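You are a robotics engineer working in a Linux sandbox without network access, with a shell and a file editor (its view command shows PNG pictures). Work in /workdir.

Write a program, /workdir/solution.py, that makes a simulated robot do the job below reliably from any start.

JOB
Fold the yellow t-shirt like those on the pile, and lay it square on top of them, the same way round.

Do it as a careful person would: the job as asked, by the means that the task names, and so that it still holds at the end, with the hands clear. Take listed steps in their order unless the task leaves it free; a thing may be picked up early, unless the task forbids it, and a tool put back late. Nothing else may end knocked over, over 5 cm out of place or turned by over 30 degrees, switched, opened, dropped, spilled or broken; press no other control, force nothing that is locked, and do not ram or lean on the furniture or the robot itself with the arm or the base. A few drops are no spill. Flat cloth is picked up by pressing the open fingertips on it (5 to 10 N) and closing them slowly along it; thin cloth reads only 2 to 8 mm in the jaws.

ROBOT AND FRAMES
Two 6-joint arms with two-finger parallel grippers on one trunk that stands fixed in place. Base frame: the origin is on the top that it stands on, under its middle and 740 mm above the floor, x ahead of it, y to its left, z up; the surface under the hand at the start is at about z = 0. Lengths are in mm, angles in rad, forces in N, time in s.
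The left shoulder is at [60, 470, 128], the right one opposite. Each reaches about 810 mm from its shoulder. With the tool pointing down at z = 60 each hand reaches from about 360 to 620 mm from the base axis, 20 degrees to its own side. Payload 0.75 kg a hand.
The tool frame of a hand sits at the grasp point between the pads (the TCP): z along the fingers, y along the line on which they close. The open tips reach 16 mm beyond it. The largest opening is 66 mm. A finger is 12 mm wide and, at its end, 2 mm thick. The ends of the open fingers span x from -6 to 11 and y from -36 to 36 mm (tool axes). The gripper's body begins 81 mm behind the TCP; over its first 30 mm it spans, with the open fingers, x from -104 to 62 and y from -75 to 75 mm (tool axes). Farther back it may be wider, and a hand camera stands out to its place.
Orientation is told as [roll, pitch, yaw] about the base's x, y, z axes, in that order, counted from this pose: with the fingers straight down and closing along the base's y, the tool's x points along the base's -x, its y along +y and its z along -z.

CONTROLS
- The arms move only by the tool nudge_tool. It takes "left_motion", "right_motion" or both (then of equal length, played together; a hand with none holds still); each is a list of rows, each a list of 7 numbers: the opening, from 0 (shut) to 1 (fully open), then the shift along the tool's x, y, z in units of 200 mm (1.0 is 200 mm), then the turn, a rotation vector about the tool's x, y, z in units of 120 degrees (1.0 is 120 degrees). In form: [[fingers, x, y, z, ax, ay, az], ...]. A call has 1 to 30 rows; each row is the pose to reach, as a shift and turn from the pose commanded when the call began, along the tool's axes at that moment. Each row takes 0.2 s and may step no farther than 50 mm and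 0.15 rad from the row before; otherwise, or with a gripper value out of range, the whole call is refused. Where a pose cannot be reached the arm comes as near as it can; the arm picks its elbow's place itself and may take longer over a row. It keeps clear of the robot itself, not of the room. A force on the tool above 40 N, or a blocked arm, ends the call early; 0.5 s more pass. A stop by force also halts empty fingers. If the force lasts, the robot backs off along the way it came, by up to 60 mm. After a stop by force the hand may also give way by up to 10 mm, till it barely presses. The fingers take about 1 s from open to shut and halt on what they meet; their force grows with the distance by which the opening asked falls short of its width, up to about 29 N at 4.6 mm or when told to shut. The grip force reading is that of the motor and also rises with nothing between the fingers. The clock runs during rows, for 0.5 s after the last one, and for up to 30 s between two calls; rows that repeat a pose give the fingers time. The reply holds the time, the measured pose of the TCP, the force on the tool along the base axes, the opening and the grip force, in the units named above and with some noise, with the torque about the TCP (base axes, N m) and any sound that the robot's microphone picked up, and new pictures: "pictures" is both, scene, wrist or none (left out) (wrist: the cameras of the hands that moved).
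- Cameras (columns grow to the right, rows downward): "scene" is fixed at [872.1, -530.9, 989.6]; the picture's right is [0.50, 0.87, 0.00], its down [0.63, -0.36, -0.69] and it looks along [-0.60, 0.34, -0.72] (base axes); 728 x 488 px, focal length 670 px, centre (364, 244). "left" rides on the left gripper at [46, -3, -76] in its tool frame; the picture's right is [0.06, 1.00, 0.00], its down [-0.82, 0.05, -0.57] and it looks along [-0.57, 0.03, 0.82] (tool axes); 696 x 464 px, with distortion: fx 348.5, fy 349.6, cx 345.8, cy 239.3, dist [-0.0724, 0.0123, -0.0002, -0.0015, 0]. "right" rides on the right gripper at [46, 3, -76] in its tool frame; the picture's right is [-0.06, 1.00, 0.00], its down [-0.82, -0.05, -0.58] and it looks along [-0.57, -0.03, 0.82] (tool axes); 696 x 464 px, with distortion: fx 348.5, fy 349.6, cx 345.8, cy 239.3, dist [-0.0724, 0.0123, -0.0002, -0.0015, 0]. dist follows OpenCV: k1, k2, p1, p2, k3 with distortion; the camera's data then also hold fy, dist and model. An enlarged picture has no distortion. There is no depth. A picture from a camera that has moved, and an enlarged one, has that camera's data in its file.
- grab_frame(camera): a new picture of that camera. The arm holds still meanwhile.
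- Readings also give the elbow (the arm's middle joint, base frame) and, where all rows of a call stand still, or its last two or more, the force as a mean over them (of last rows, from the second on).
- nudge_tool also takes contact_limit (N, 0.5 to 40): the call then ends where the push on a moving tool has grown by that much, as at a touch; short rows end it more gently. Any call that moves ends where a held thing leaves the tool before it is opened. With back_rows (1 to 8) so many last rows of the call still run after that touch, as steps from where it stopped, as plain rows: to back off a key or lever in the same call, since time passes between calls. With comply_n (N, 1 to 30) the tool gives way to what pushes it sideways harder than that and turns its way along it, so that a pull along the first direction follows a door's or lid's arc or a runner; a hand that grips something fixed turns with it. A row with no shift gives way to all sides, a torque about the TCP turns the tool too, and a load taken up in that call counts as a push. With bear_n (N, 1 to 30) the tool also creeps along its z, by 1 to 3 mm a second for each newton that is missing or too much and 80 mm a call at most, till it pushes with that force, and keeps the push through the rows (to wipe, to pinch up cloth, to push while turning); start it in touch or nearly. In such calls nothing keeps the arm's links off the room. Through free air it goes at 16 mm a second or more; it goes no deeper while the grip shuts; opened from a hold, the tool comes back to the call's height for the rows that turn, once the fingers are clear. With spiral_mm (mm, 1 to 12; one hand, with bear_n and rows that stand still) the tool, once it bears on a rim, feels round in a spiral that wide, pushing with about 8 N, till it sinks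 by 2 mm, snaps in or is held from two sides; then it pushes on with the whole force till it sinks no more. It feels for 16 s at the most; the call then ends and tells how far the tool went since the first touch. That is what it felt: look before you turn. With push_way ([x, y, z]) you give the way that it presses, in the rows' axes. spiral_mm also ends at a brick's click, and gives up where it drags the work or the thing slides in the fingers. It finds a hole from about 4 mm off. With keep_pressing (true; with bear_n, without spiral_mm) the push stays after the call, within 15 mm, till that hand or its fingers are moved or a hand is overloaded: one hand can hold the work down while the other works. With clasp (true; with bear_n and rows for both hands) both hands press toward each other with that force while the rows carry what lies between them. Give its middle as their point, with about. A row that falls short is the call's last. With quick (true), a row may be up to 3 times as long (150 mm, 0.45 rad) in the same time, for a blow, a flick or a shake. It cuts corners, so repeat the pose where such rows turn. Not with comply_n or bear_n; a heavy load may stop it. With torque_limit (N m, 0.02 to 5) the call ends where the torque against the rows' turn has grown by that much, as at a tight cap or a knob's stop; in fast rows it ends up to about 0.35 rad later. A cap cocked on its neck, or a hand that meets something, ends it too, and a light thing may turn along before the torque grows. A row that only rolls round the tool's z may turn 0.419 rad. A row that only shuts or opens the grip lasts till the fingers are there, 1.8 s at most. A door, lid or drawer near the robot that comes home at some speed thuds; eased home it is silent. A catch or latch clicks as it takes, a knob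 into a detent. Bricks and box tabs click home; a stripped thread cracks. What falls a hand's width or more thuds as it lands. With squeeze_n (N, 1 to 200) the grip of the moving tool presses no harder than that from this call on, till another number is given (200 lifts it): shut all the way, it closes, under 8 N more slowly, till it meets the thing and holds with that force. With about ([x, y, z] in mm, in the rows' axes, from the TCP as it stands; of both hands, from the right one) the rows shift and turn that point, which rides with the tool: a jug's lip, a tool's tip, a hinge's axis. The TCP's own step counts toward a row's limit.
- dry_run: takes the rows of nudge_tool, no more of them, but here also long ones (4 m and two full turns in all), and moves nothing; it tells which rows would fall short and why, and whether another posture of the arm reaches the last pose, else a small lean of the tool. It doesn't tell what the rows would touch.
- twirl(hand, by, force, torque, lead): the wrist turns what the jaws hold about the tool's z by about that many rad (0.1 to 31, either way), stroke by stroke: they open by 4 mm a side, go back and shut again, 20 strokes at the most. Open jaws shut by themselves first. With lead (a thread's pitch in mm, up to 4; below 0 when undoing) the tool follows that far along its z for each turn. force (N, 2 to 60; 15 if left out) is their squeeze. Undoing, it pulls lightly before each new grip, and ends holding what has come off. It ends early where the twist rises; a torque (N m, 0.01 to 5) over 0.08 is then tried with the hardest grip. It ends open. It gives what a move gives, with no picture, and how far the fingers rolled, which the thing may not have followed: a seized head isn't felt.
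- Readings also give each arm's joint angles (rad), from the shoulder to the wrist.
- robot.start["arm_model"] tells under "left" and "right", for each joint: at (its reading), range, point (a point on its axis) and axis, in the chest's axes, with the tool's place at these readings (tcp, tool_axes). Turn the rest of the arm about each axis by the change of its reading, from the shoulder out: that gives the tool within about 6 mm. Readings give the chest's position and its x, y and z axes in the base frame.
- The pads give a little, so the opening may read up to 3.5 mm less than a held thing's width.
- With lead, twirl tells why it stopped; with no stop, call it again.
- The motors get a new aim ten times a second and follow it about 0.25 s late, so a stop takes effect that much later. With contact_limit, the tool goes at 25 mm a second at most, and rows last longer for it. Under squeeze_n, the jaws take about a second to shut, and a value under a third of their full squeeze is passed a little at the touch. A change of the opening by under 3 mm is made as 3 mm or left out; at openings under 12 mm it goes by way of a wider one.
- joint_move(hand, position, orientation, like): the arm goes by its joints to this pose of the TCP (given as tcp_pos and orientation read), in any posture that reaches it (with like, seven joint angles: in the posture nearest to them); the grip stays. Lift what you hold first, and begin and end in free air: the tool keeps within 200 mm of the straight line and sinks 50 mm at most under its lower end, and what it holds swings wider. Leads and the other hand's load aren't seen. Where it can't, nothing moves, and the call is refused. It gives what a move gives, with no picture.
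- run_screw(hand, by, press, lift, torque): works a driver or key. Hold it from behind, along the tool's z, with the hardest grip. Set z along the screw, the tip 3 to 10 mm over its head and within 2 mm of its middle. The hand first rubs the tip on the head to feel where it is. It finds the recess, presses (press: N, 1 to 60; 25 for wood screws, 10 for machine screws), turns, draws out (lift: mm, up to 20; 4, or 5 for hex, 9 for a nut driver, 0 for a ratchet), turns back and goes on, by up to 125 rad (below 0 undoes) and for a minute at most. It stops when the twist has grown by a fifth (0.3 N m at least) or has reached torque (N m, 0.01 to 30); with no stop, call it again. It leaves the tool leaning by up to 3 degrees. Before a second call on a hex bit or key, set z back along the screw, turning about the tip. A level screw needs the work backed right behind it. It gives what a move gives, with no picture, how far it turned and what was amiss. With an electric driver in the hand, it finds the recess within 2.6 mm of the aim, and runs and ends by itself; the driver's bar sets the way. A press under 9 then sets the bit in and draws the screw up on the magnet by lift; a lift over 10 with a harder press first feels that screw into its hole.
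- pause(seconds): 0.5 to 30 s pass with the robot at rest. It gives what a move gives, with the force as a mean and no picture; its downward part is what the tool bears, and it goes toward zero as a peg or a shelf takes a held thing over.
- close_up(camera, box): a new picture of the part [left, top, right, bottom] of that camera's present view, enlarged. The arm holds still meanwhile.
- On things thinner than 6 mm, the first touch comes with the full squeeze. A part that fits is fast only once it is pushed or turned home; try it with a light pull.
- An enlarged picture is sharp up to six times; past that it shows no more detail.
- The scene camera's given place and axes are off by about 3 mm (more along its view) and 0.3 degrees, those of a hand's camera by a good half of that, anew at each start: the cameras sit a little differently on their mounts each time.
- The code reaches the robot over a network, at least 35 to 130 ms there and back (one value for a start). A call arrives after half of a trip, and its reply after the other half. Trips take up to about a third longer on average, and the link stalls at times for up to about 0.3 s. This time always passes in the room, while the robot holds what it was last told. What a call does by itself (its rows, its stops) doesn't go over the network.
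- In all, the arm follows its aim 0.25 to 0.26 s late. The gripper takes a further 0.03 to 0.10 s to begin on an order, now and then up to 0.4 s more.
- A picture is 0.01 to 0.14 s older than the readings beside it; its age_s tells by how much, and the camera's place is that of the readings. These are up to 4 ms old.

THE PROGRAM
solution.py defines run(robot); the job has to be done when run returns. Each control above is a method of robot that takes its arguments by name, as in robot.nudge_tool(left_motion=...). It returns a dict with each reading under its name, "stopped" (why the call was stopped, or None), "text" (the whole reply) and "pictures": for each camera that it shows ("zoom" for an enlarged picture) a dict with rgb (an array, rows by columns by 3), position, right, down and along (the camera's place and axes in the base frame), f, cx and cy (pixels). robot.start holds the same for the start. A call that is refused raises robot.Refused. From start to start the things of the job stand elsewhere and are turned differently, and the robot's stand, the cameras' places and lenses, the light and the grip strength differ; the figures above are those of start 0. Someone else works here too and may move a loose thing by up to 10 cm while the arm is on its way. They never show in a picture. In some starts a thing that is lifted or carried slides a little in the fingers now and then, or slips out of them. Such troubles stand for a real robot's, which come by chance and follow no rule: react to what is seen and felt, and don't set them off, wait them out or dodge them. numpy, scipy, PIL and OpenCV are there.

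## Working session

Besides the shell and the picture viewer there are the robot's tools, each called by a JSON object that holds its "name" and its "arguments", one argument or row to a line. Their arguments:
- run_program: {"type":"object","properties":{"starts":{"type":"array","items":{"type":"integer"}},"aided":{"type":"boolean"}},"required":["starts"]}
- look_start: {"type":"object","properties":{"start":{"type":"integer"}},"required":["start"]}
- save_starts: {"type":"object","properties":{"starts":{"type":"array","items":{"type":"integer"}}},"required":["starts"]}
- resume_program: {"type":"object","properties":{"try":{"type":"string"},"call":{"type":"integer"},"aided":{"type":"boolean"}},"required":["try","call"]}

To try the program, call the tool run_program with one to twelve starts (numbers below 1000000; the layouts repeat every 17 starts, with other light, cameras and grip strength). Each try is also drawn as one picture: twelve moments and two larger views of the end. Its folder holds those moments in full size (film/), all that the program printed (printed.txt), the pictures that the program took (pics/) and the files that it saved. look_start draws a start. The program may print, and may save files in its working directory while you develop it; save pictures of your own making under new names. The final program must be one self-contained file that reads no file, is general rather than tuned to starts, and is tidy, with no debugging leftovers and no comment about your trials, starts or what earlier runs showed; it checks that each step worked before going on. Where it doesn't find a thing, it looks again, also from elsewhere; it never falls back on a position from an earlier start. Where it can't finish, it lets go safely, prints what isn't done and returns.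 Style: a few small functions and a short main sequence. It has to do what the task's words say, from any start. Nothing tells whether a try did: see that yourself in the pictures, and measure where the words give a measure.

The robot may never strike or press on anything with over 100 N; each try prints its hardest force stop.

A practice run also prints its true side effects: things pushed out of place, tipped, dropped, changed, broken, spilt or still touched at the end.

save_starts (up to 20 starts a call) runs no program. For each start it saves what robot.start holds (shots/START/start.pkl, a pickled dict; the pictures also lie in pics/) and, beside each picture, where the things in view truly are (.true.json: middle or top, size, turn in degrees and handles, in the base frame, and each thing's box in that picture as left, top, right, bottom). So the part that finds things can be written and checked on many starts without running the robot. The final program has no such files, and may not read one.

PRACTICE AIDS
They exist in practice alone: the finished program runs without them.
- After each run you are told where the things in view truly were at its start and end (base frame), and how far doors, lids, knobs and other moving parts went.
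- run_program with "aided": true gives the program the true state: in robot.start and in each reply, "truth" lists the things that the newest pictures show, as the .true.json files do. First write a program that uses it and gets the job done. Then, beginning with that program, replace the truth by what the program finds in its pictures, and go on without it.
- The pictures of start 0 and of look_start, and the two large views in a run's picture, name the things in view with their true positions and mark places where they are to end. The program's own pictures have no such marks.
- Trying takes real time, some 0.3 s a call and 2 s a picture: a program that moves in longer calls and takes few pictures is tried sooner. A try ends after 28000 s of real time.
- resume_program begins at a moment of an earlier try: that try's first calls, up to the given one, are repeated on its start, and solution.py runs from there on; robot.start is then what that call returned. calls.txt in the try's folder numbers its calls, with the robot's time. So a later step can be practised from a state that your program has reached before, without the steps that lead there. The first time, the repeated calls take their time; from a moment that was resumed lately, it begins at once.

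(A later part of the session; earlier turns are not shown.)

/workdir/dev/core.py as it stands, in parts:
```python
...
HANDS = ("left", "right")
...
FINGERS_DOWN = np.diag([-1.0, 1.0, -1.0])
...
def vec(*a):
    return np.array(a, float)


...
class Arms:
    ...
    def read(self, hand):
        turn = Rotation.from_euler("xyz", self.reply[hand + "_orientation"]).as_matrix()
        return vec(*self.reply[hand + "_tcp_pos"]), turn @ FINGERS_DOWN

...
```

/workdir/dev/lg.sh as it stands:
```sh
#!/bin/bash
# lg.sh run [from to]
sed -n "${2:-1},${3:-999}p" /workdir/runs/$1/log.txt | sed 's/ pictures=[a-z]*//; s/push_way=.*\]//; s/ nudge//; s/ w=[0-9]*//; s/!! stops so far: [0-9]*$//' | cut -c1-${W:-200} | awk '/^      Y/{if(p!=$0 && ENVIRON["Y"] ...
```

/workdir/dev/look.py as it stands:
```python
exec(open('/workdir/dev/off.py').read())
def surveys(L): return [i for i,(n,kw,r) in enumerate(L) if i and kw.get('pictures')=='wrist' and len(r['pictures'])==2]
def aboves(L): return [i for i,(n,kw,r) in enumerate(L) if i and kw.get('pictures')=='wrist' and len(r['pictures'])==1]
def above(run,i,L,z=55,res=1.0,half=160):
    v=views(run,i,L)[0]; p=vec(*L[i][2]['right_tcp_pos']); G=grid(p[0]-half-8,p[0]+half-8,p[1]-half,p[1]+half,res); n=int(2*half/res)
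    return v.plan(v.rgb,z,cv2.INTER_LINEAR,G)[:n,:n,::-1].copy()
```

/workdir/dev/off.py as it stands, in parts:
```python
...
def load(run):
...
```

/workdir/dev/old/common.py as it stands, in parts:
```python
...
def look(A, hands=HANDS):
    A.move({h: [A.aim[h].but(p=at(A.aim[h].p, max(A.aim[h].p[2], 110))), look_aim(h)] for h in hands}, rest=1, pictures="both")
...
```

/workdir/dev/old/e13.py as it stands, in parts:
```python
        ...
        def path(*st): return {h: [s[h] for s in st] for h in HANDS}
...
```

View /tmp/m.png

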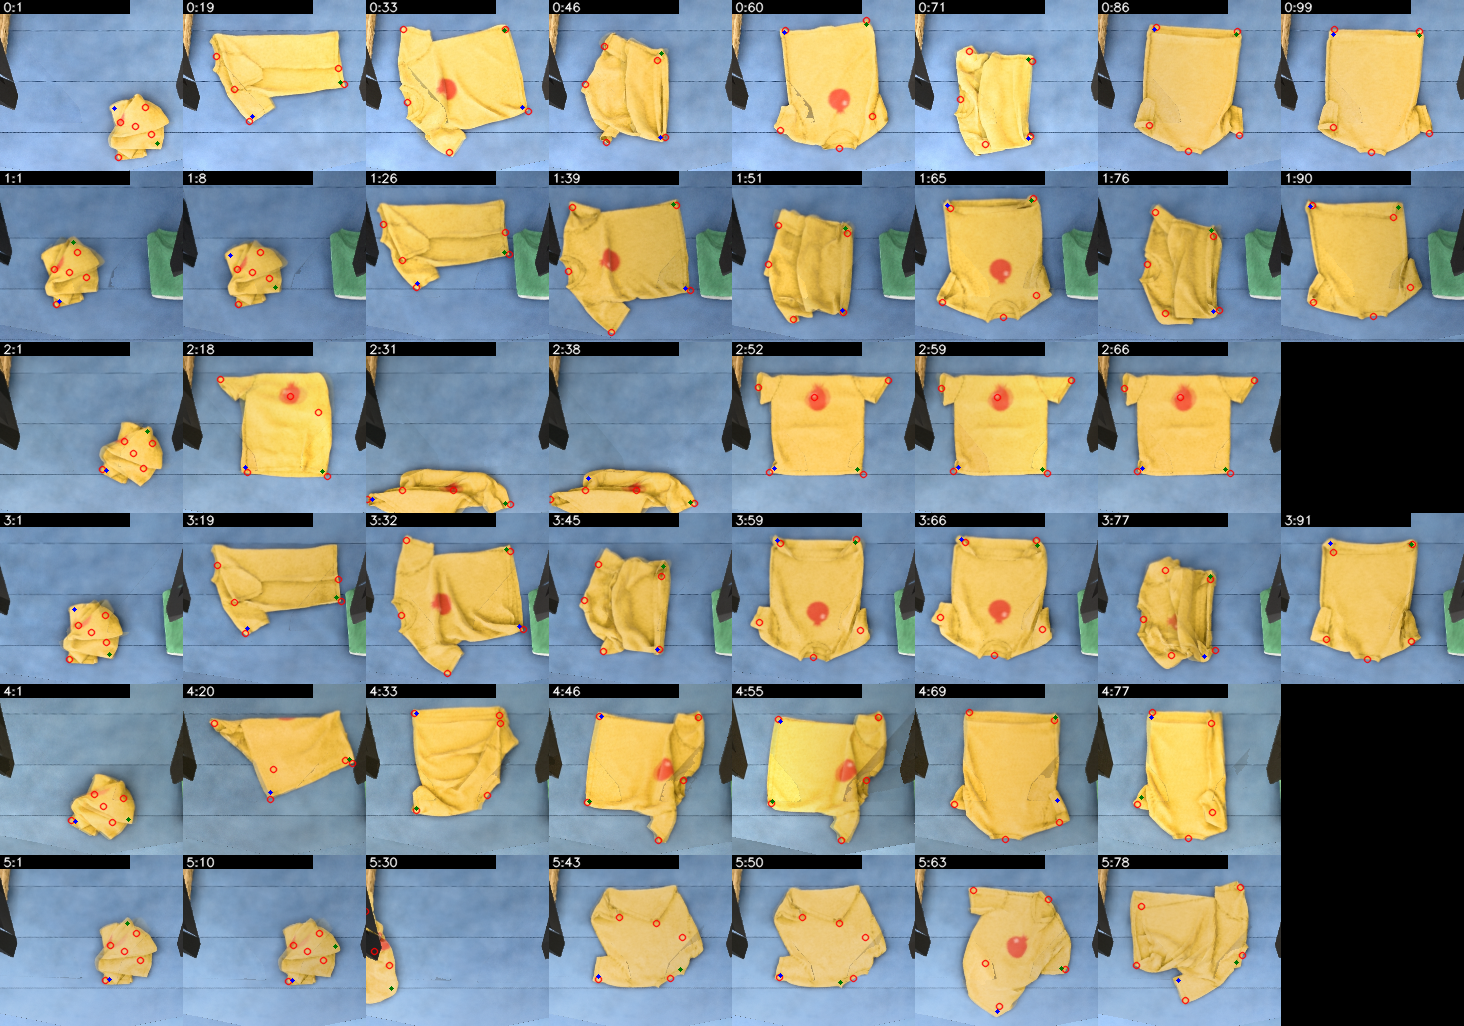

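```bash
cd /workdir/dev; cat > pin.py <<'EOF'
exec(open('/workdir/dev/look.py').read())
def tips(r,h):
    ax=Rotation.from_euler('xyz',r[h+'_orientation']).as_matrix()@FINGERS_DOWN; return vec(*r[h+'_tcp_pos'])+16*ax[:,2],ax
rows=[]
for d in sorted(glob.glob(f'/workdir/runs/{sys.argv[1]}_start*')):
    run=os.path.basename(d); L=load(run)
    for i in range(3,len(L)):
        kw=L[i][1]
        if all(len(kw.get(h+'_motion',[]))>=1 and kw[h+'_motion'][-1][0]==0 for h in HANDS) and L[i-1][2]['left_finger_gap']>15 and 'bear_n' in L[i-1][1]:
            for h in HANDS:
                b=next(j for j in (i-1,i-2,i-3) if h+'_motion' in L[j][1])
                p,ax=tips(L[i][2],h); p0,_=tips(L[b][2],h); pd,_=tips(L[i-3][2],h)
                rows.append((L[i][2][h+'_finger_gap'],run[4:],i,h[0],*p[:2],pd[2],p0[2],p[2],L[i-3][2][h+'_wrist_force'][2],L[b][2][h+'_wrist_force'][2],L[i][2][h+'_wrist_force'][2],np.arccos(-ax[2,2]),ax[2,1],L[b][2]['time_s']-L[b-1][2]['time_s']))
print('gap run call hand x y | z down,bear,shut | F down,bear,shut | lean tilt dt')
for r in sorted(rows):
    if r[0]<1.0: print('%.1f %s %d %s %.0f %.0f | %.1f %.1f %.1f | %.0f %.0f %.0f | %.2f %.2f %.1f'%r)
H=np.array([r[6:] for r in rows if r[0]>=1]); print(len(H),'hits; pct 10/50/90'); print(np.percentile(H,(10,50,90),axis=0)); print(np.histogram([r[0] for r in rows],[0,.5,1,1.5,2,2.5,3,4,6,10,30])[0])
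EOF
python3 pin.py 023; Y=1 ./lg.sh 023_start2 | sed -n '/T303\|Taut at 303/,+14p' | cut -c1-130;  ./lg.sh 023_start5 | sed -n '/Taut at 526/,+4p' | cut -c1-330; Y=0 ./lg.sh 023_start5 | grep -B12 "Taut at 526" | cut -c1-130
```

```text
gap run call hand x y | z down,bear,shut | F down,bear,shut | lean tilt dt
0.0 start0 125 l 564 149 | 11.2 9.0 8.3 | -1 2 2 | 0.03 -0.01 1.2
0.0 start1 6 r 450 63 | 12.0 10.2 5.4 | 1 4 0 | 0.35 -0.11 1.0
0.0 start10 76 l 205 -55 | 13.9 8.5 5.7 | 3 3 0 | 0.01 -0.00 1.0
0.0 start10 85 l 205 -60 | 12.1 4.9 3.4 | 3 2 3 | 0.01 -0.00 1.6
0.0 start10 94 l 205 -61 | 12.5 6.8 3.7 | 3 4 1 | 0.01 -0.00 1.0
0.0 start10 103 l 206 -61 | 13.5 8.2 4.7 | 3 4 -0 | 0.01 -0.00 1.0
0.0 start11 7 r 434 -185 | 10.7 4.9 3.3 | 3 2 2 | 0.24 -0.00 1.0
0.0 start11 70 l 575 155 | 15.3 10.8 9.8 | 4 2 2 | 0.07 0.03 0.9
0.0 start12 6 r 477 -201 | 10.9 5.3 3.7 | 3 2 4 | 0.22 -0.00 0.9
0.0 start12 14 r 476 -203 | 9.8 4.3 3.6 | 2 3 9 | 0.23 0.01 1.0
0.0 start12 62 r 314 -204 | 11.9 6.5 5.5 | 2 4 2 | 0.01 -0.01 0.9
0.0 start2 36 l 156 290 | 9.9 7.4 6.1 | 2 3 2 | 0.02 0.01 1.0
0.0 start2 57 r 258 -117 | 10.0 4.6 3.2 | 3 4 1 | 0.01 -0.01 1.0
0.0 start2 64 r 257 -123 | 10.6 4.8 2.8 | 1 3 1 | 0.01 -0.01 1.5
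0.0 start3 64 l 596 155 | 9.8 7.5 4.9 | 0 7 6 | 0.14 0.12 1.0
0.0 start3 139 r 391 -93 | 15.6 9.2 7.6 | 3 3 2 | 0.36 -0.00 1.0
0.0 start4 52 l 580 134 | 13.4 8.5 7.7 | 1 3 1 | 0.14 0.06 1.0
0.0 start4 82 r 303 166 | 12.4 7.9 5.1 | 1 2 -0 | 0.41 -0.01 1.0
0.0 start5 7 r 459 -123 | 11.7 5.4 3.9 | 2 2 1 | 0.23 0.00 1.0
0.0 start5 48 r 300 -137 | 11.7 5.5 4.0 | 2 2 2 | 0.01 0.01 1.5
0.0 start6 6 r 442 11 | 11.7 6.6 2.3 | 2 2 0 | 0.24 -0.09 1.1
0.0 start6 31 r 422 -221 | 12.2 9.2 5.8 | 5 5 2 | 0.01 -0.01 1.0
0.0 start6 78 l 570 139 | 10.3 9.0 4.6 | -1 2 0 | 0.08 0.06 1.0
0.0 start6 85 l 570 135 | 12.1 10.0 6.0 | -1 1 2 | 0.08 0.06 1.0
0.0 start7 102 l 567 141 | 11.2 6.9 6.3 | 3 9 2 | 0.07 0.06 1.0
0.0 start8 6 r 439 -119 | 10.8 4.8 2.9 | 2 3 2 | 0.24 0.00 0.9
0.0 start8 58 l 271 250 | 11.6 5.9 5.0 | 2 3 2 | 0.01 0.01 0.9
0.0 start8 58 r 296 -46 | 10.4 4.3 2.8 | 2 3 1 | 0.01 -0.00 1.0
0.0 start8 65 r 291 -47 | 11.6 5.6 4.4 | 2 2 2 | 0.01 -0.00 1.0
0.2 start12 23 r 475 -124 | 9.1 7.6 6.9 | 1 8 9 | 0.36 -0.01 1.0
0.4 start6 6 l 272 122 | 13.5 7.8 5.3 | 2 3 2 | 0.22 0.00 1.0
0.8 start1 6 l 247 109 | 13.1 7.0 5.1 | 3 3 2 | 0.22 -0.01 1.0
168 hits; pct 10/50/90
[[ 8.8  3.5  2.1  0.4  1.7  0.6  0.  -0.1  0.9]
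 [10.9  6.   4.3  2.   2.8  3.   0.1 -0.   1. ]
 [13.4  9.3  8.   3.1  7.   6.4  0.4  0.1  1.5]]
[31  1  2 20 43 27 40 35  1  0]
## Taut at 303 mm
27 t=56.7 | l11 [114, 157, 488] F[1, -8, 9] g2.3/33 | r11 [114, -158, 487] F[1, 9, 11] g2.1/33
      Y [[108, 148, 477], [112, -177, 475], [77, -171, 132], [85, 168, 130], [98, 5, 64]] open 0.13 top 485
28 t=61.3 | l19 [559, 147, 34] F[-12, 6, 0] g2.3/33 | r19 [560, -151, 34] F[1, 2, 1] g2.1/33
      Y [[558, 142, 19], [558, -169, 26], [246, -225, 8], [257, 198, 7], [170, 3, 2]] open 0.89 top 33
29 t=63.1 | l1 [557, 146, 34] F[2, -2, 0] g20.2/0 | r1 [561, -154, 32] F[-7, -4, 0] g20.0/0
      Y [[550, 146, 18], [545, -170, 22], [246, -225, 8], [257, 198, 7], [170, 3, 2]] open 0.86 top 33
30 t=64.5 | l2 [586, 150, 33] F[-4, 2, 1] g20.2/0 | r2 [586, -154, 35] F[-11, -6, 0] g20.0/0
      Y [[579, 149, 14], [568, -162, 20], [249, -225, 8], [260, 199, 7], [173, 5, 2]] open 0.91 top 33
31 t=68.5 | l15 [188, 205, 410] F[4, -5, 6] g66.0/0 | r15 [191, -205, 413] F[2, 2, 2] g66.0/0
      Y [[155, 307, 9], [72, 99, 18], [139, -180, 1], [187, 187, 1], [188, 15, 2]] open 0.44 top 43
## bare 0.419 collar 53 stray 0 print False
## Taking [155. 289.] and [ 142. -163.], hem likeness 0.00
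32 t=72.0 | l12 [157, 288, 54] F[0, -1, 2] g34.3/0 | r12 [143, -168, 53] F[1, 0, 2] g34.3/0
      Y [[155, 307, 9], [47, 88, 12], [139, -180, 1], [187, 187, 1], [188, 15, 2]] open 0.45 top 43
## Taut at 526 mm
27 t=63.3 | l12 [110, 244, 487] F[1, -4, 7] g1.7/20 | r12 [112, -284, 487] F[2, 3, 6] g0.0/16 !! right hand out of reach, approached as far as the arm can: row 10 (row 10: the arm would meet the robot
      Y [[130, 229, 117], [119, 231, 2], [184, 214, 1], [107, 243, 459], [90, 300, 212]] open 0.14 top 475
## Trying again: a hand fell short
28 t=67.7 | l19 [495, 290, 90] F[-10, 3, 20] g1.7/20 | r19 [494, -218, 71] F[-7, -4, 0] g0.0/16
15 t=37.7 | l1 [261, -57, 17] F[-1, 2, 2] g1.7/20 | r1 [382, -209, 19] F[0, -1, 4] g1.7/0
16 t=41.1 | l13 [377, 122, 484] F[2, -2, 0] g1.7/20 | r13 [375, -79, 485] F[-2, -2, -5] g0.0/15
17 t=43.0 | l7 [375, 141, 486] F[7, -6, 10] g1.7/20 | r7 [372, -95, 482] F[8, 8, 10] g0.0/16 bear_n=3.5
18 t=45.0 | l7 [372, 161, 486] F[7, -5, 9] g1.7/20 | r7 [370, -114, 481] F[6, 6, 9] g0.0/16 bear_n=3.5
19 t=46.9 | l7 [370, 181, 487] F[6, -5, 8] g1.7/20 | r7 [368, -133, 480] F[7, 5, 8] g0.0/16 bear_n=3.5
20 t=48.9 | l7 [368, 201, 487] F[6, -4, 8] g1.7/20 | r7 [365, -151, 478] F[6, 5, 8] g0.0/16 bear_n=3.5
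21 t=50.8 | l7 [367, 219, 486] F[6, -4, 6] g1.7/20 | r7 [364, -169, 477] F[6, 4, 7] g0.0/16 bear_n=3.5
22 t=52.8 | l7 [364, 238, 486] F[6, -4, 6] g1.7/20 | r7 [362, -187, 476] F[6, 4, 6] g0.0/16 bear_n=3.5
23 t=54.7 | l7 [362, 257, 485] F[5, -2, 7] g1.7/20 | r7 [361, -205, 474] F[5, 3, 5] g0.0/16 bear_n=3.5
24 t=56.7 | l7 [359, 274, 484] F[4, -3, 4] g1.7/21 | r7 [359, -223, 474] F[5, 3, 4] g0.0/16 bear_n=3.5
25 t=58.6 | l7 [358, 286, 484] F[5, -2, 6] g1.7/20 | r7 [356, -240, 472] F[5, 2, 5] g0.0/16 bear_n=3.5
26 t=60.6 | l7 [357, 298, 484] F[6, -2, 5] g1.7/20 | r7 [355, -250, 470] F[5, 2, 5] g0.0/16 bear_n=3.5
## Taut at 526 mm
```

```bash
cd /workdir; ls; ls dev; wc -l dev/*.py
```

```text
__pycache__
dev
pics
runs
shots
solution.py
start0
b.sh
core.py
dbg.py
f1.py
f2.py
fold.py
hands.py
lg.sh
lock
look.py
mock.py
mock2.py
mockrun.py
mont.py
off.py
old
pin.py
sc.py
shapes.py
strip.py
sum.sh
tv.py
unfold.py
variant.py
vision.py
  239 dev/core.py
   29 dev/dbg.py
    8 dev/f1.py
   10 dev/f2.py
  115 dev/fold.py
  130 dev/hands.py
    6 dev/look.py
   40 dev/mock.py
   31 dev/mock2.py
    6 dev/mockrun.py
   17 dev/mont.py
   46 dev/off.py
   17 dev/pin.py
    9 dev/sc.py
  113 dev/shapes.py
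   15 dev/strip.py
    4 dev/tv.py
  106 dev/unfold.py
    8 dev/variant.py
  126 dev/vision.py
 1075 total
```

```bash
cd /workdir/dev; cat core.py vision.py
```

```text
import cv2
import numpy as np
from scipy import ndimage, optimize
from scipy.spatial.transform import Rotation

HANDS = ("left", "right")
SIDE = {"left": 1.0, "right": -1.0}
FINGERS_DOWN = np.diag([-1.0, 1.0, -1.0])
UPPER_ARM, FOREARM, WRIST_TO_TIPS, TCP_TO_TIPS = 305.9, 300.0, 216.0, 16.0
HULL = np.array([(x, y, z) for x, y in ((-104, 0), (-50, 0), (0, -75), (0, 75), (62, 0)) for z in (-81, -120)] + [(0, 0, 0), (0, 0, -200)])


class Hitch(Exception):
    """A step did not go as it should."""


# ---------------------------------------------------------------- geometry

def vec(*a):
    return np.array(a, float)


def norm(v):
    return float(np.linalg.norm(v))


def unit(v):
    return v / (np.linalg.norm(v, axis=-1, keepdims=True) + 1e-9)


def rot(v):
    return Rotation.from_rotvec(v).as_matrix()


def rotvec(m):
    return Rotation.from_matrix(m).as_rotvec()


def at(xy, z):
    return vec(xy[0], xy[1], z)


def angle(v):
    return np.arctan2(v[1], v[0])


def way(a):
    return vec(np.cos(a), np.sin(a))


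def wrap(a, period=2 * np.pi):
    return (a + period / 2) % period - period / 2


class Frame:
    """A level frame: an origin, and a turn from the base's axes."""

    def __init__(self, origin, turn):
        self.origin, self.turn = np.array(origin, float), turn
        self.axes = np.array([way(turn), way(turn + np.pi / 2)])

    def world(self, points):
        return self.origin + np.asarray(points, float) @ self.axes

    def local(self, points):
        return (points - self.origin) @ self.axes.T


# ---------------------------------------------------------------- arms

def shoulder(hand):
    return vec(60, 470 * SIDE[hand], 128)


def heading(hand, p):
    return angle(p[:2] - shoulder(hand)[:2])


def joints(hand, tips, axes):
    """Joint angles for a pose of the fingertips, or None where the wrist is out of reach."""
    w = tips - WRIST_TO_TIPS * axes[:, 2] - shoulder(hand)
    span = norm(w)
    if not 170 < span < 605:
        return None
    bend = np.arccos((span ** 2 - UPPER_ARM ** 2 - FOREARM ** 2) / (2 * UPPER_ARM * FOREARM))
    lean = np.arctan2(np.hypot(w[0], w[1]), w[2]) - np.arctan2(FOREARM * np.sin(bend), UPPER_ARM + FOREARM * np.cos(bend))
    m = (rot(vec(0, 0, angle(w))) @ rot(vec(0, lean + bend, 0))).T @ axes
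    return vec(angle(w), lean - 0.197, bend + 0.197, np.arctan2(m[1, 2], m[0, 2]),
               np.arccos(np.clip(m[2, 2], -1, 1)), np.arctan2(m[2, 1], -m[2, 0]))


def tool_axes(yaw, lean):
    """Fingers down and turned by yaw, the tips then swung toward the level vector lean by its length."""
    return rot(vec(lean[1], -lean[0], 0)) @ rot(vec(0, 0, yaw)) @ FINGERS_DOWN


def eased(hand, p, yaw, lean):
    """The asked lean, with as little added as keeps the wrist off the trunk and brings p within reach."""
    wrist = p - WRIST_TO_TIPS * tool_axes(yaw, lean)[:, 2] - shoulder(hand)
    lean = lean - vec(max(0.28 * abs(wrist[1]) - wrist[0], 0) / WRIST_TO_TIPS, 0)
    out = way(heading(hand, p))

    def fits(extra):
        q = joints(hand, p, tool_axes(yaw, lean + extra * out))
        return q is not None and q[2] > 0.52 and q[4] < 2.1

    if fits(0):
        return lean
    high = next((t for t in np.arange(0.1, 2.3, 0.1) if fits(t)), None)
    if high is None:
        d = p - shoulder(hand)
        return out * np.arctan2(np.hypot(d[0], d[1]), -d[2])
    low = high - 0.1
    for _ in range(5):
        mid = (low + high) / 2
        low, high = (low, mid) if fits(mid) else (mid, high)
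    return lean + high * out


def clearance(rows):
    """How near the bodies of the two hands come to each other in these rows."""
    hulls = [np.array([p + HULL @ axes.T for p, axes, _ in part]) for part in rows.values()]
    return np.linalg.norm(hulls[0][:, :, None] - hulls[1][:, None], axis=-1).min() if len(hulls) == 2 else np.inf


class Aim:
    """Where a hand is to be: place of the fingertips, yaw, lean of the fingers and opening (0 to 1)."""

    def __init__(self, p, yaw, lean=(0, 0), grip=0.0):
        self.p, self.yaw, self.lean, self.grip = np.array(p, float), yaw, np.array(lean, float), grip

    def but(self, **changes):
        return Aim(**{**vars(self), **changes})

    def high(self, z):
        return self.but(p=at(self.p, z))

    def toward(self, other, t):
        return Aim(**{k: v + t * (vars(other)[k] - v) for k, v in vars(self).items()})

    def pose(self, hand):
        """Place and axes of the TCP."""
        axes = tool_axes(self.yaw, eased(hand, self.p, self.yaw, self.lean))
        return self.p - TCP_TO_TIPS * axes[:, 2], axes


class Arms:
    """Moves the hands along lists of aims and keeps track of what they were last told."""

    def __init__(self, robot):
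        self.robot, self.reply = robot, robot.start
        self.aim, self.told = {}, {}
        for hand in HANDS:
            self.resync(hand, 1.0 if self.gap(hand) > 15 else 0.0)

    def gap(self, hand):
        return self.reply[hand + "_finger_gap"]

    def read(self, hand):
        turn = Rotation.from_euler("xyz", self.reply[hand + "_orientation"]).as_matrix()
        return vec(*self.reply[hand + "_tcp_pos"]), turn @ FINGERS_DOWN

    def tips(self, hand):
        p, axes = self.read(hand)
        return p + TCP_TO_TIPS * axes[:, 2]

    def resync(self, hand, grip):
        """Takes the readings for what the hand was told."""
        p, axes = self.told[hand] = self.read(hand)
        lean = unit(axes[:2, 2]) * np.arccos(np.clip(-axes[2, 2], -1, 1))
        upright = rot(vec(-lean[1], lean[0], 0)) @ axes
        yaw = heading(hand, p) + wrap(angle(-upright[:, 0]) - heading(hand, p))
        self.aim[hand] = Aim(self.tips(hand), yaw, lean, grip)

    def settle(self, hand, sunk=0.0):
        """Reckons the next move from where the hand is, its command lying sunk mm deeper."""
        self.told[hand] = (self.read(hand)[0] - vec(0, 0, sunk), self.told[hand][1])
        self.aim[hand] = self.aim[hand].but(p=self.tips(hand) - vec(0, 0, sunk))

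    def rows(self, paths, step, turn=0.14):
        """Cuts the paths into rows of even pace that both hands play together."""
        dense = {hand: [(*self.told[hand], self.aim[hand])] for hand in paths}
        for k in range(max(len(path) for path in paths.values())):
            ends = {h: (dense[h][-1][2], path[min(k, len(path) - 1)]) for h, path in paths.items()}
            n = 1 + int(max(norm(b.p - a.p) / 8 + (abs(b.yaw - a.yaw) + norm(b.lean - a.lean)) / 0.04 for a, b in ends.values()))
            for hand, (a, b) in ends.items():
                dense[hand] += [(*c.pose(hand), c) for c in (a.toward(b, t) for t in np.arange(1, n + 1) / n)]
        cost = np.max([[max(norm(b[0] - a[0]) / step, norm(rotvec(a[1].T @ b[1])) / turn, 1e-4)
                        for a, b in zip(d, d[1:])] for d in dense.values()], axis=0)
        clock = np.r_[0, np.cumsum(cost)]
        count = int(np.ceil(clock[-1]))
        rows = {hand: [] for hand in paths}
        for s in np.interp(np.arange(1, count + 1) * clock[-1] / count, clock, np.arange(len(clock))):
            i = min(int(s), len(clock) - 2)
            for hand, d in dense.items():
                (p, axes, a), (q, later, b), t = d[i], d[i + 1], s - i
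                rows[hand].append((p + t * (q - p), axes @ rot(t * rotvec(axes.T @ later)), a.toward(b, t)))
        return rows

    def play(self, rows, pictures="none", **options):
        """Sends the rows; a call that is stopped or falls short is a hitch."""
        count = len(next(iter(rows.values())))
        for i in range(0, count, 30):
            motions = {}
            for hand, part in rows.items():
                p0, axes0 = self.told[hand]
                motions[hand + "_motion"] = [
                    np.r_[np.clip(a.grip, 0, 1), axes0.T @ (p - p0) / 200, rotvec(axes0.T @ axes) / np.radians(120)].tolist()
                    for p, axes, a in part[i:i + 30]]
            try:
                self.reply = self.robot.nudge_tool(**motions, pictures=pictures if i + 30 >= count else "none", **options)
            except self.robot.Refused as refusal:
                raise Hitch(f"a move was refused: {refusal}")
            if self.reply["stopped"] or "out of reach" in self.reply["text"]:
                for hand, part in rows.items():
                    self.resync(hand, part[i][2].grip)
                raise Hitch(self.reply["stopped"] or "a hand fell short")
            for hand, part in rows.items():
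                p, axes, self.aim[hand] = part[i:i + 30][-1]
                self.told[hand] = (p + 0.3 * (self.read(hand)[0] - p), axes)

    def move(self, paths, step=46.0, rest=0, **options):
        rows = self.rows(paths, step)
        self.play({hand: part + part[-1:] * rest for hand, part in rows.items()}, **options)

    def travel(self, paths, **options):
        """Moves empty hands: together, or one after the other where they would come too near."""
        orders = [paths]
        if len(paths) == 2:
            orders += [{a: paths[a], b: [self.aim[b]] * len(paths[a]) + paths[b]} for a, b in (HANDS, HANDS[::-1])]
        self.move(max(orders, key=lambda order: min(clearance(self.rows(order, 46.0)), 55)), **options)

    def grip(self, hands, opening):
        self.play({h: [(*self.told[h], self.aim[h].but(grip=opening))] for h in hands})

    def bear(self, hands, force, direction, rows):
        """Lets the hands creep till they push with that force; direction is the first hand's, mirrored for the second."""
        push = self.told[hands[0]][1].T @ direction * vec(1, len(hands) == 1, 1)
        self.play({h: [(*self.told[h], self.aim[h])] * rows for h in hands}, bear_n=force, push_way=push.tolist())


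# ---------------------------------------------------------------- cameras

CELL = 2.0
GRID = np.stack(np.meshgrid(np.arange(40, 800, CELL), np.arange(-700, 660, CELL), indexing="ij"), -1)
YELLOW, RED, GREEN, TABLE, DARK = 1, 2, 3, 4, 5


def disc(radius):
    return cv2.getStructuringElement(cv2.MORPH_ELLIPSE, (2 * int(radius) + 1,) * 2)


def colours(rgb):
    """A colour class for each pixel (0: none of them)."""
    hue, sat, val = cv2.split(cv2.cvtColor(cv2.GaussianBlur(rgb, (0, 0), 0.7), cv2.COLOR_RGB2HSV))
    kind = np.zeros(hue.shape, np.uint8)
    kind[(hue > 90) & (hue < 125) & (sat > 35)] = TABLE
    kind[(hue > 48) & (hue < 86) & (sat > 55)] = GREEN
    kind[(hue > 13) & (hue < 35) & (sat > 85)] = YELLOW
    kind[((hue < 12) | (hue > 170)) & (sat > 110) & (val > 90)] = RED
    kind[val < 50] = DARK
    return kind


class View:
    """A picture with its camera."""

    def __init__(self, picture):
        self.rgb = np.ascontiguousarray(picture["rgb"], np.uint8)
        self.place = np.array(picture["position"], float)
        self.axes = np.array([picture["right"], picture["down"], picture["along"]], float).T
        self.lens = np.array([[picture["f"], 0, picture["cx"]], [0, picture.get("fy", picture["f"]), picture["cy"]], [0, 0, 1]])
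        self.dist = np.array(picture.get("dist", np.zeros(5)), float)
        self.kind = colours(self.rgb)

    def rays(self, pixels):
        flat = cv2.undistortPoints(np.asarray(pixels, float).reshape(-1, 1, 2), self.lens, self.dist)[:, 0]
        return np.c_[flat, np.ones(len(flat))] @ self.axes.T

    def ground(self, pixels, z=0.0):
        return land(self.place, self.rays(pixels), z)

    def pixels(self, points):
        d = (points - self.place) @ self.axes
        depth = np.maximum(d[..., 2], 1)
        x, y = d[..., 0] / depth, d[..., 1] / depth
        k1, k2, p1, p2, k3 = self.dist
        r2 = x * x + y * y
        s = 1 + r2 * (k1 + r2 * (k2 + r2 * k3))
        u = self.lens[0, 0] * (x * s + 2 * p1 * x * y + p2 * (r2 + 2 * x * x)) + self.lens[0, 2]
        v = self.lens[1, 1] * (y * s + 2 * p2 * x * y + p1 * (r2 + 2 * y * y)) + self.lens[1, 2]
        return np.where(r2 < 2.5, u, -9).astype(np.float32), v.astype(np.float32)

    def plan(self, image, z, how=cv2.INTER_NEAREST, grid=GRID):
        """The image as seen from straight above, all of it taken to lie at height z."""
        return cv2.remap(image, *self.pixels(np.dstack([grid, np.full(grid.shape[:2], z)])), how)

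    def seam_pixels(self):
        top = cv2.erode(cv2.morphologyEx((self.kind == TABLE).astype(np.uint8), cv2.MORPH_CLOSE, disc(2)), disc(5))
        grey = cv2.GaussianBlur(self.rgb[..., 2].astype(np.float32), (0, 0), 0.7)
        dip = cv2.morphologyEx(grey, cv2.MORPH_BLACKHAT, disc(3)) / (cv2.blur(grey, (15, 15)) + 1)
        rows, columns = np.nonzero((dip > 0.09) & (top > 0))
        return np.c_[columns, rows][::1 + len(rows) // 1500].astype(float)


def land(place, rays, z=0.0):
    return place[:2] + rays[:, :2] * ((z - place[2]) / np.minimum(rays[:, 2], -1e-3))[:, None]


def find_seams(view):
    """Offset and spacing of the joints between the table's boards, which run along y; None if none show."""
    pixels = view.seam_pixels()
    if len(pixels) < 60:
        return None
    x = view.ground(pixels)[:, 0]
    x = x[(x > 0) & (x < 700)]
    found = []
    for pitch in np.arange(100, 300, 0.5):
        count = np.bincount((x % pitch / pitch * 100).astype(int), minlength=100)
        count = ndimage.gaussian_filter1d(count * 1.0, 300 / pitch, mode="wrap") / pitch
        found.append((count.max(), (count.argmax() + 0.5) * pitch / 100, pitch))
    return vec(*max(found)[1:])


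def seam_rays(view):
    pixels = view.seam_pixels()
    if not len(pixels):
        return np.zeros((0, 3))
    rays = view.rays(pixels)
    rays /= np.linalg.norm(rays, axis=1)[:, None]
    return rays[rays[:, 2] < -0.45]


def seam_misfit(view, rays, fix, seams):
    turned = rays @ rot(fix[:3]).T
    return wrap(land(view.place + fix[3:], turned)[:, 0] - seams[0], seams[1]) * turned[:, 2] ** 2


def level(views, seams, loose=False):
    """Corrects hand cameras' poses till the seams lie where they belong; with loose, refines the seams too."""
    seen = [(v, r) for v, r in ((v, seam_rays(v)) for v in views) if len(r) > 60]
    if seams is None or not seen:
        return seams
    spread = vec(0.06, 0.06, 0.06, 4, 4, 4)
    slack = vec(6, 2.5) if loose else vec(1e-3, 1e-3)

    def lines(x):
        pitch = seams[1] + slack[1] * x[-1]
        return vec(seams[0] + slack[0] * x[-2] - round((400 - seams[0]) / seams[1]) * (pitch - seams[1]), pitch)

    def cost(x, scale):
        fits = [np.tanh(seam_misfit(v, r, fix * spread, lines(x)) / scale) * np.sqrt(600 / len(r))
                for (v, r), fix in zip(seen, x[:-2].reshape(-1, 6))]
        return np.concatenate(fits + [x])

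    steps = np.arange(-2.1, 2.2, 0.3) + 0.01
    x = np.concatenate([min((vec(0, b, c, 0, 0, 0) for b in steps for c in steps),
                            key=lambda f: np.sum(np.tanh(seam_misfit(v, r, f * spread, seams) / 10) ** 2) * 100 / len(r) + f @ f)
                        for v, r in seen] + [np.zeros(2)])
    for scale in (10, 4, 1.5):
        x = optimize.least_squares(cost, x, args=(scale,), max_nfev=15).x
    for (view, rays), fix in zip(seen, x[:-2].reshape(-1, 6) * spread):
        if np.mean(np.abs(seam_misfit(view, rays, fix, lines(x))) < 2) > 0.6:
            view.axes, view.place = rot(fix[:3]) @ view.axes, view.place + fix[3:]
    return lines(x)
```

```bash
cd /workdir/dev; cat shapes.py hands.py
```

```text
# ---------------------------------------------------------------- shapes on the table

def cover(mask, points):
    """The mask's values at these points of the table."""
    cells = (np.asarray(points) - GRID[0, 0]) / CELL
    return ndimage.map_coordinates(mask.astype(np.float32), np.moveaxis(cells, -1, 0), order=1)


def patch(x0, x1, y0, y1, step=6.0):
    return np.stack(np.meshgrid(np.arange(x0, x1, step), np.arange(y0, y1, step)), -1).reshape(-1, 2)


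def painted(views, kinds, z):
    """Where most views that see the place, the nearer counting more, show one of these colours at height z."""
    votes = np.zeros(GRID.shape[:2])
    for view in views:
        weight = (np.sum((GRID - view.place[:2]) ** 2, -1) + view.place[2] ** 2) ** -3.0
        clear = cv2.erode(cv2.morphologyEx((~np.isin(view.kind, (0, DARK))).astype(np.uint8), cv2.MORPH_CLOSE, disc(2)), disc(2))
        vote = np.where(np.isin(view.kind, kinds), 1, -1 * (view.kind != 0)) * clear
        votes += weight * view.plan(vote.astype(np.float32), z, cv2.INTER_LINEAR)
    return (votes > 0) & (GRID[..., 0] < 735)


def blob(mask, least=6000):
    """The large patch of a mask that lies most in front of the robot, holes filled; None if there is none."""
    mask = cv2.morphologyEx(cv2.morphologyEx(mask.astype(np.uint8), cv2.MORPH_CLOSE, disc(1)), cv2.MORPH_OPEN, disc(1))
    labels, count = ndimage.label(mask)
    parts = [part for part in (labels == i + 1 for i in range(count)) if area(part) > least]
    if not parts:
        return None
    return ndimage.binary_fill_holes(min(parts, key=lambda part: norm(GRID[part].mean(0) - vec(330, -100))))


def area(mask):
    return np.count_nonzero(mask) * CELL ** 2


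def outline(mask):
    """The mask's rim as evenly spaced points, 2 mm apart."""
    rim = max(cv2.findContours(mask.astype(np.uint8), cv2.RETR_EXTERNAL, cv2.CHAIN_APPROX_NONE)[0], key=len)[:, 0]
    points = ndimage.gaussian_filter1d(GRID[rim[:, 1], rim[:, 0]], 1.5, axis=0, mode="wrap")
    run = np.r_[0, np.cumsum(np.linalg.norm(np.diff(points, axis=0), axis=1))]
    return np.stack([np.interp(np.arange(0, run[-1], 2.0), run, c) for c in points.T], -1)


def corners(mask):
    """Each corner of the mask: its place, the way inward, and its sharpness (0 straight, 0.7 square, 1 a spike)."""
    rim = outline(mask)
    inward = (unit(np.roll(rim, 17, 0) - rim) + unit(np.roll(rim, -17, 0) - rim)) / 2
    sharp = np.linalg.norm(inward, axis=1) * (cover(mask, rim + 9 * unit(inward)) > 0.5)
    peaks = np.flatnonzero((sharp == ndimage.maximum_filter1d(sharp, 21, mode="wrap")) & (sharp > 0.12))
    return [(rim[i], unit(inward[i]), sharp[i]) for i in peaks]


class Box:
    """The rectangle that a roughly square-lying mask fills: frame at its middle, length (x) and width (y)."""

    def __init__(self, mask):
        points = GRID[mask]

        def bounds(turn):
            return np.percentile(Frame((0, 0), turn).local(points), (1.5, 98.5), axis=0)

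        turn = min(np.radians(np.arange(-35, 35.1, 1)), key=lambda t: np.prod(np.diff(bounds(t), axis=0)))
        self.size = np.diff(bounds(turn), axis=0)[0] / 0.97
        self.frame = Frame(Frame((0, 0), turn).world(bounds(turn).mean(0)), turn)
        self.fill = area(mask) / np.prod(self.size)
        self.jut = np.max(np.abs(self.frame.local(points)) - self.size / 2)


# A flat t-shirt with its collar toward the robot, from the middle of its hem; one half of the outline.
BODY = [(0, 165), (-242, 165), (-380, 134), (-431, 62), (-417, 0)]
SLEEVE = [(-242, 165), (-240, 204), (-330, 246), (-380, 134)]


def pattern(half):
    """Points inside an outline that is given by its half, and how deep inside each lies."""
    rim = np.float32(half + [(x, -y) for x, y in half[::-1]])
    points = patch(-440, 10, -250, 251)
    depth = np.array([cv2.pointPolygonTest(rim, (float(x), float(y)), True) for x, y in points])
    return points[depth > 0], depth[depth > 0]


class Spread:
    """How well a mask matches a shirt lying flat with its collar toward the robot."""

    def __init__(self, mask):
        body, depth = pattern(BODY)
        soft = ndimage.gaussian_filter(mask * 1.0, 3)
        start = np.r_[GRID[mask].mean(0) + vec(215, 0), 0]
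        best = optimize.minimize(lambda f: -cover(soft, Frame(f[:2], f[2] / 200).world(body)).mean(), start, method="Nelder-Mead",
                                 options=dict(initial_simplex=start + np.r_[np.zeros((1, 3)), 20 * np.eye(3)], xatol=0.5)).x
        self.frame = Frame(best[:2], best[2] / 200)
        bare = cover(mask, self.frame.world(body)) < 0.5
        self.bare = np.mean(bare & (depth > 10))
        self.bare_collar = np.max(depth * bare * (body[:, 0] < -370) * (np.abs(body[:, 1]) < 100))
        whole = np.float32(BODY[:1] + SLEEVE + BODY[3:])
        self.stray = 9 * CELL ** 2 * sum(cv2.pointPolygonTest(np.r_[whole, np.float32([(0, 0)])], (float(x), abs(float(y))), True) < -20
                                         for x, y in self.frame.local(GRID[::3, ::3][mask[::3, ::3]]))


def hem_likeness(mask, p, q):
    """0 to 1: how much the mask between two corners looks like the square end of the shirt's body."""
    width = norm(q - p)
    frame = Frame(p, angle(q - p))
    fits = []
    for side in (vec(1, 1), vec(1, -1)):
        def share(*box):
            return cover(mask, frame.world(patch(*box, step=8.0) * side)).mean()
        fits.append(share(15, width - 15, 15, 120) - share(0, width, -45, -15) - (share(-50, -20, 0, 110) + share(width + 20, width + 50, 0, 110)) / 3)
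    return np.clip((max(fits) - 0.65) / 0.3, 0, 1) * np.exp(-((width - 320) / 55) ** 4)


# ---------------------------------------------------------------- looking

class Eyes:
    """Looks at the table with the hand cameras."""

    def __init__(self, arms):
        self.arms = arms
        pictures = arms.robot.start["pictures"]
        self.seams = level([View(pictures[hand]) for hand in HANDS], find_seams(View(pictures["scene"])), loose=True)
        self.pile_edge = -240.0

    def views(self, aims):
        arms = self.arms
        arms.travel({h: [arms.aim[h].high(max(arms.aim[h].p[2], 120)), aim] for h, aim in aims.items()}, rest=1, pictures="wrist")
        views = [View(arms.reply["pictures"][hand]) for hand in aims]
        level(views, self.seams)
        return views

    def shirt(self, z=4.0):
        """The shirt's mask; also notes whether its print shows and where the pile begins."""
        for x, y, spread in ((185, 0, 200), (260, 120, 230), (260, -150, 230)):
            views = self.views({h: Aim(vec(x, y + spread * SIDE[h], 395), -0.25 * SIDE[h], (-0.15, 0), 1.0) for h in HANDS})
            mask, pile = blob(painted(views, (YELLOW, RED), z)), blob(painted(views, (GREEN,), PILE_TOP - 14))
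            if pile is not None:
                self.pile_edge = np.percentile(GRID[pile][:, 1], 99) + 10
            if mask is not None:
                self.print_shows = area(painted(views, (RED,), z) & mask) > 1200
                return mask
        raise Hitch("the yellow shirt is not to be seen")

    def from_above(self, place, kinds, z):
        """The box round what the right hand sees of these colours, looking straight down on them."""
        for spot in (place, place + vec(0, -130), place + vec(0, 130), None):
            if spot is None:
                raise Hitch("the pile is not to be seen")
            mask = blob(painted(self.views({"right": Aim(at(spot, 290), 0.0, (-0.45, 0), 1.0)}), kinds, z))
            if mask is not None:
                break
        box = Box(mask)
        if norm(box.frame.origin - spot) > 30:
            return self.from_above(box.frame.origin, kinds, z)
        return box


# ---------------------------------------------------------------- handling cloth

PILE_TOP = 42.0


def pinch_aim(hand, p, yaw, lean, opening):
    """A hand set on p, its yaw as near the asked one as keeps both fingertips level; None if out of reach."""
    yaw = heading(hand, p) + wrap(yaw - heading(hand, p))
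    for t in np.linspace(0, 1, 9):
        turned = yaw + t * (heading(hand, p) - yaw)
        aim = Aim(at(p, 0), turned, lean * way(turned), opening)
        axes = aim.high(15).pose(hand)[1]
        q = joints(hand, at(p, 15), axes)
        if q is not None and abs(q[0]) < 1.32 and q[1] < 1.2 and abs(q[5]) < 2.8 and abs(axes[2, 1]) < 0.13 and axes[2, 2] < -np.cos(0.82):
            return aim
    return None


def pinch(arms, aims, z=0.0):
    """Presses the open fingertips on the cloth and closes them; a hand that comes away empty is a hitch."""
    if None in aims.values():
        raise Hitch("the cloth is out of reach")
    arms.travel({h: [aim.high(z + 105), aim.high(z + 32)] for h, aim in aims.items()})
    for hand in aims:
        arms.settle(hand, 3)
    arms.move({h: [aim.high(z + 8)] for h, aim in aims.items()})
    for hand in aims:
        arms.bear([hand], 6, vec(0, 0, -1), 2)
    arms.grip(aims, 0.0)
    for hand in aims:
        arms.settle(hand, 6)
    if min(arms.gap(hand) for hand in aims) < 1.0:
        raise Hitch("a pinch missed the cloth")


def release(arms, opening, wipe=(0, 0)):
    """Opens both hands and wipes on, which lays over what they had pinched up."""
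    arms.grip(HANDS, opening)
    if norm(wipe):
        arms.move({h: [arms.aim[h].but(p=arms.aim[h].p + at(wipe, 2))] for h in HANDS}, step=15)


def arch(start, end, height):
    """Aims along an arch, as an edge goes when it is folded over."""
    path = []
    for t in np.arange(1, 9) / 8:
        aim = start.toward(end, (1 - np.cos(np.pi * t)) / 4 + t / 2)
        path.append(aim.high(aim.p[2] + height * abs(np.sin(np.pi * t)) ** 0.8))
    return path


def inward_lean(width):
    """How far two hands have to lean to get that close together."""
    return float(np.clip((250 - width) / 200, 0, 0.65))


def abreast(middle, turn, width, z):
    """Both hands on a line, which lies along y at turn 0, closing across it."""
    left = way(turn + np.pi / 2)
    return {h: Aim(at(middle + SIDE[h] * left * width / 2, z), turn - SIDE[h] * np.pi / 2, -SIDE[h] * left * inward_lean(width)) for h in HANDS}


def carry(arms, stations, **options):
    arms.move({hand: [station[hand] for station in stations] for hand in HANDS}, **options)


def span(arms):
    """Middle, turn and length of the line between the hands."""
    left, right = (arms.tips(hand)[:2] for hand in HANDS)
    return (left + right) / 2, wrap(angle(left - right) - np.pi / 2), norm(left - right)


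def let_go(arms):
    """Sets down whatever hangs from the hands, and opens them."""
    try:
        if any(arms.aim[h].grip == 0 and arms.gap(h) > 1 and arms.tips(h)[2] > 90 for h in HANDS):
            middle, _, width = span(arms)
            carry(arms, [abreast(vec(300, 40), 0, width, max(arms.tips("left")[2], 330)), abreast(vec(500, 40), 0, width, 60)], step=35)
    except Hitch as hitch:
        print("While setting the shirt down:", hitch)
    try:
        arms.grip(HANDS, 0.6)
    except Hitch as hitch:
        print("While opening the hands:", hitch)
```

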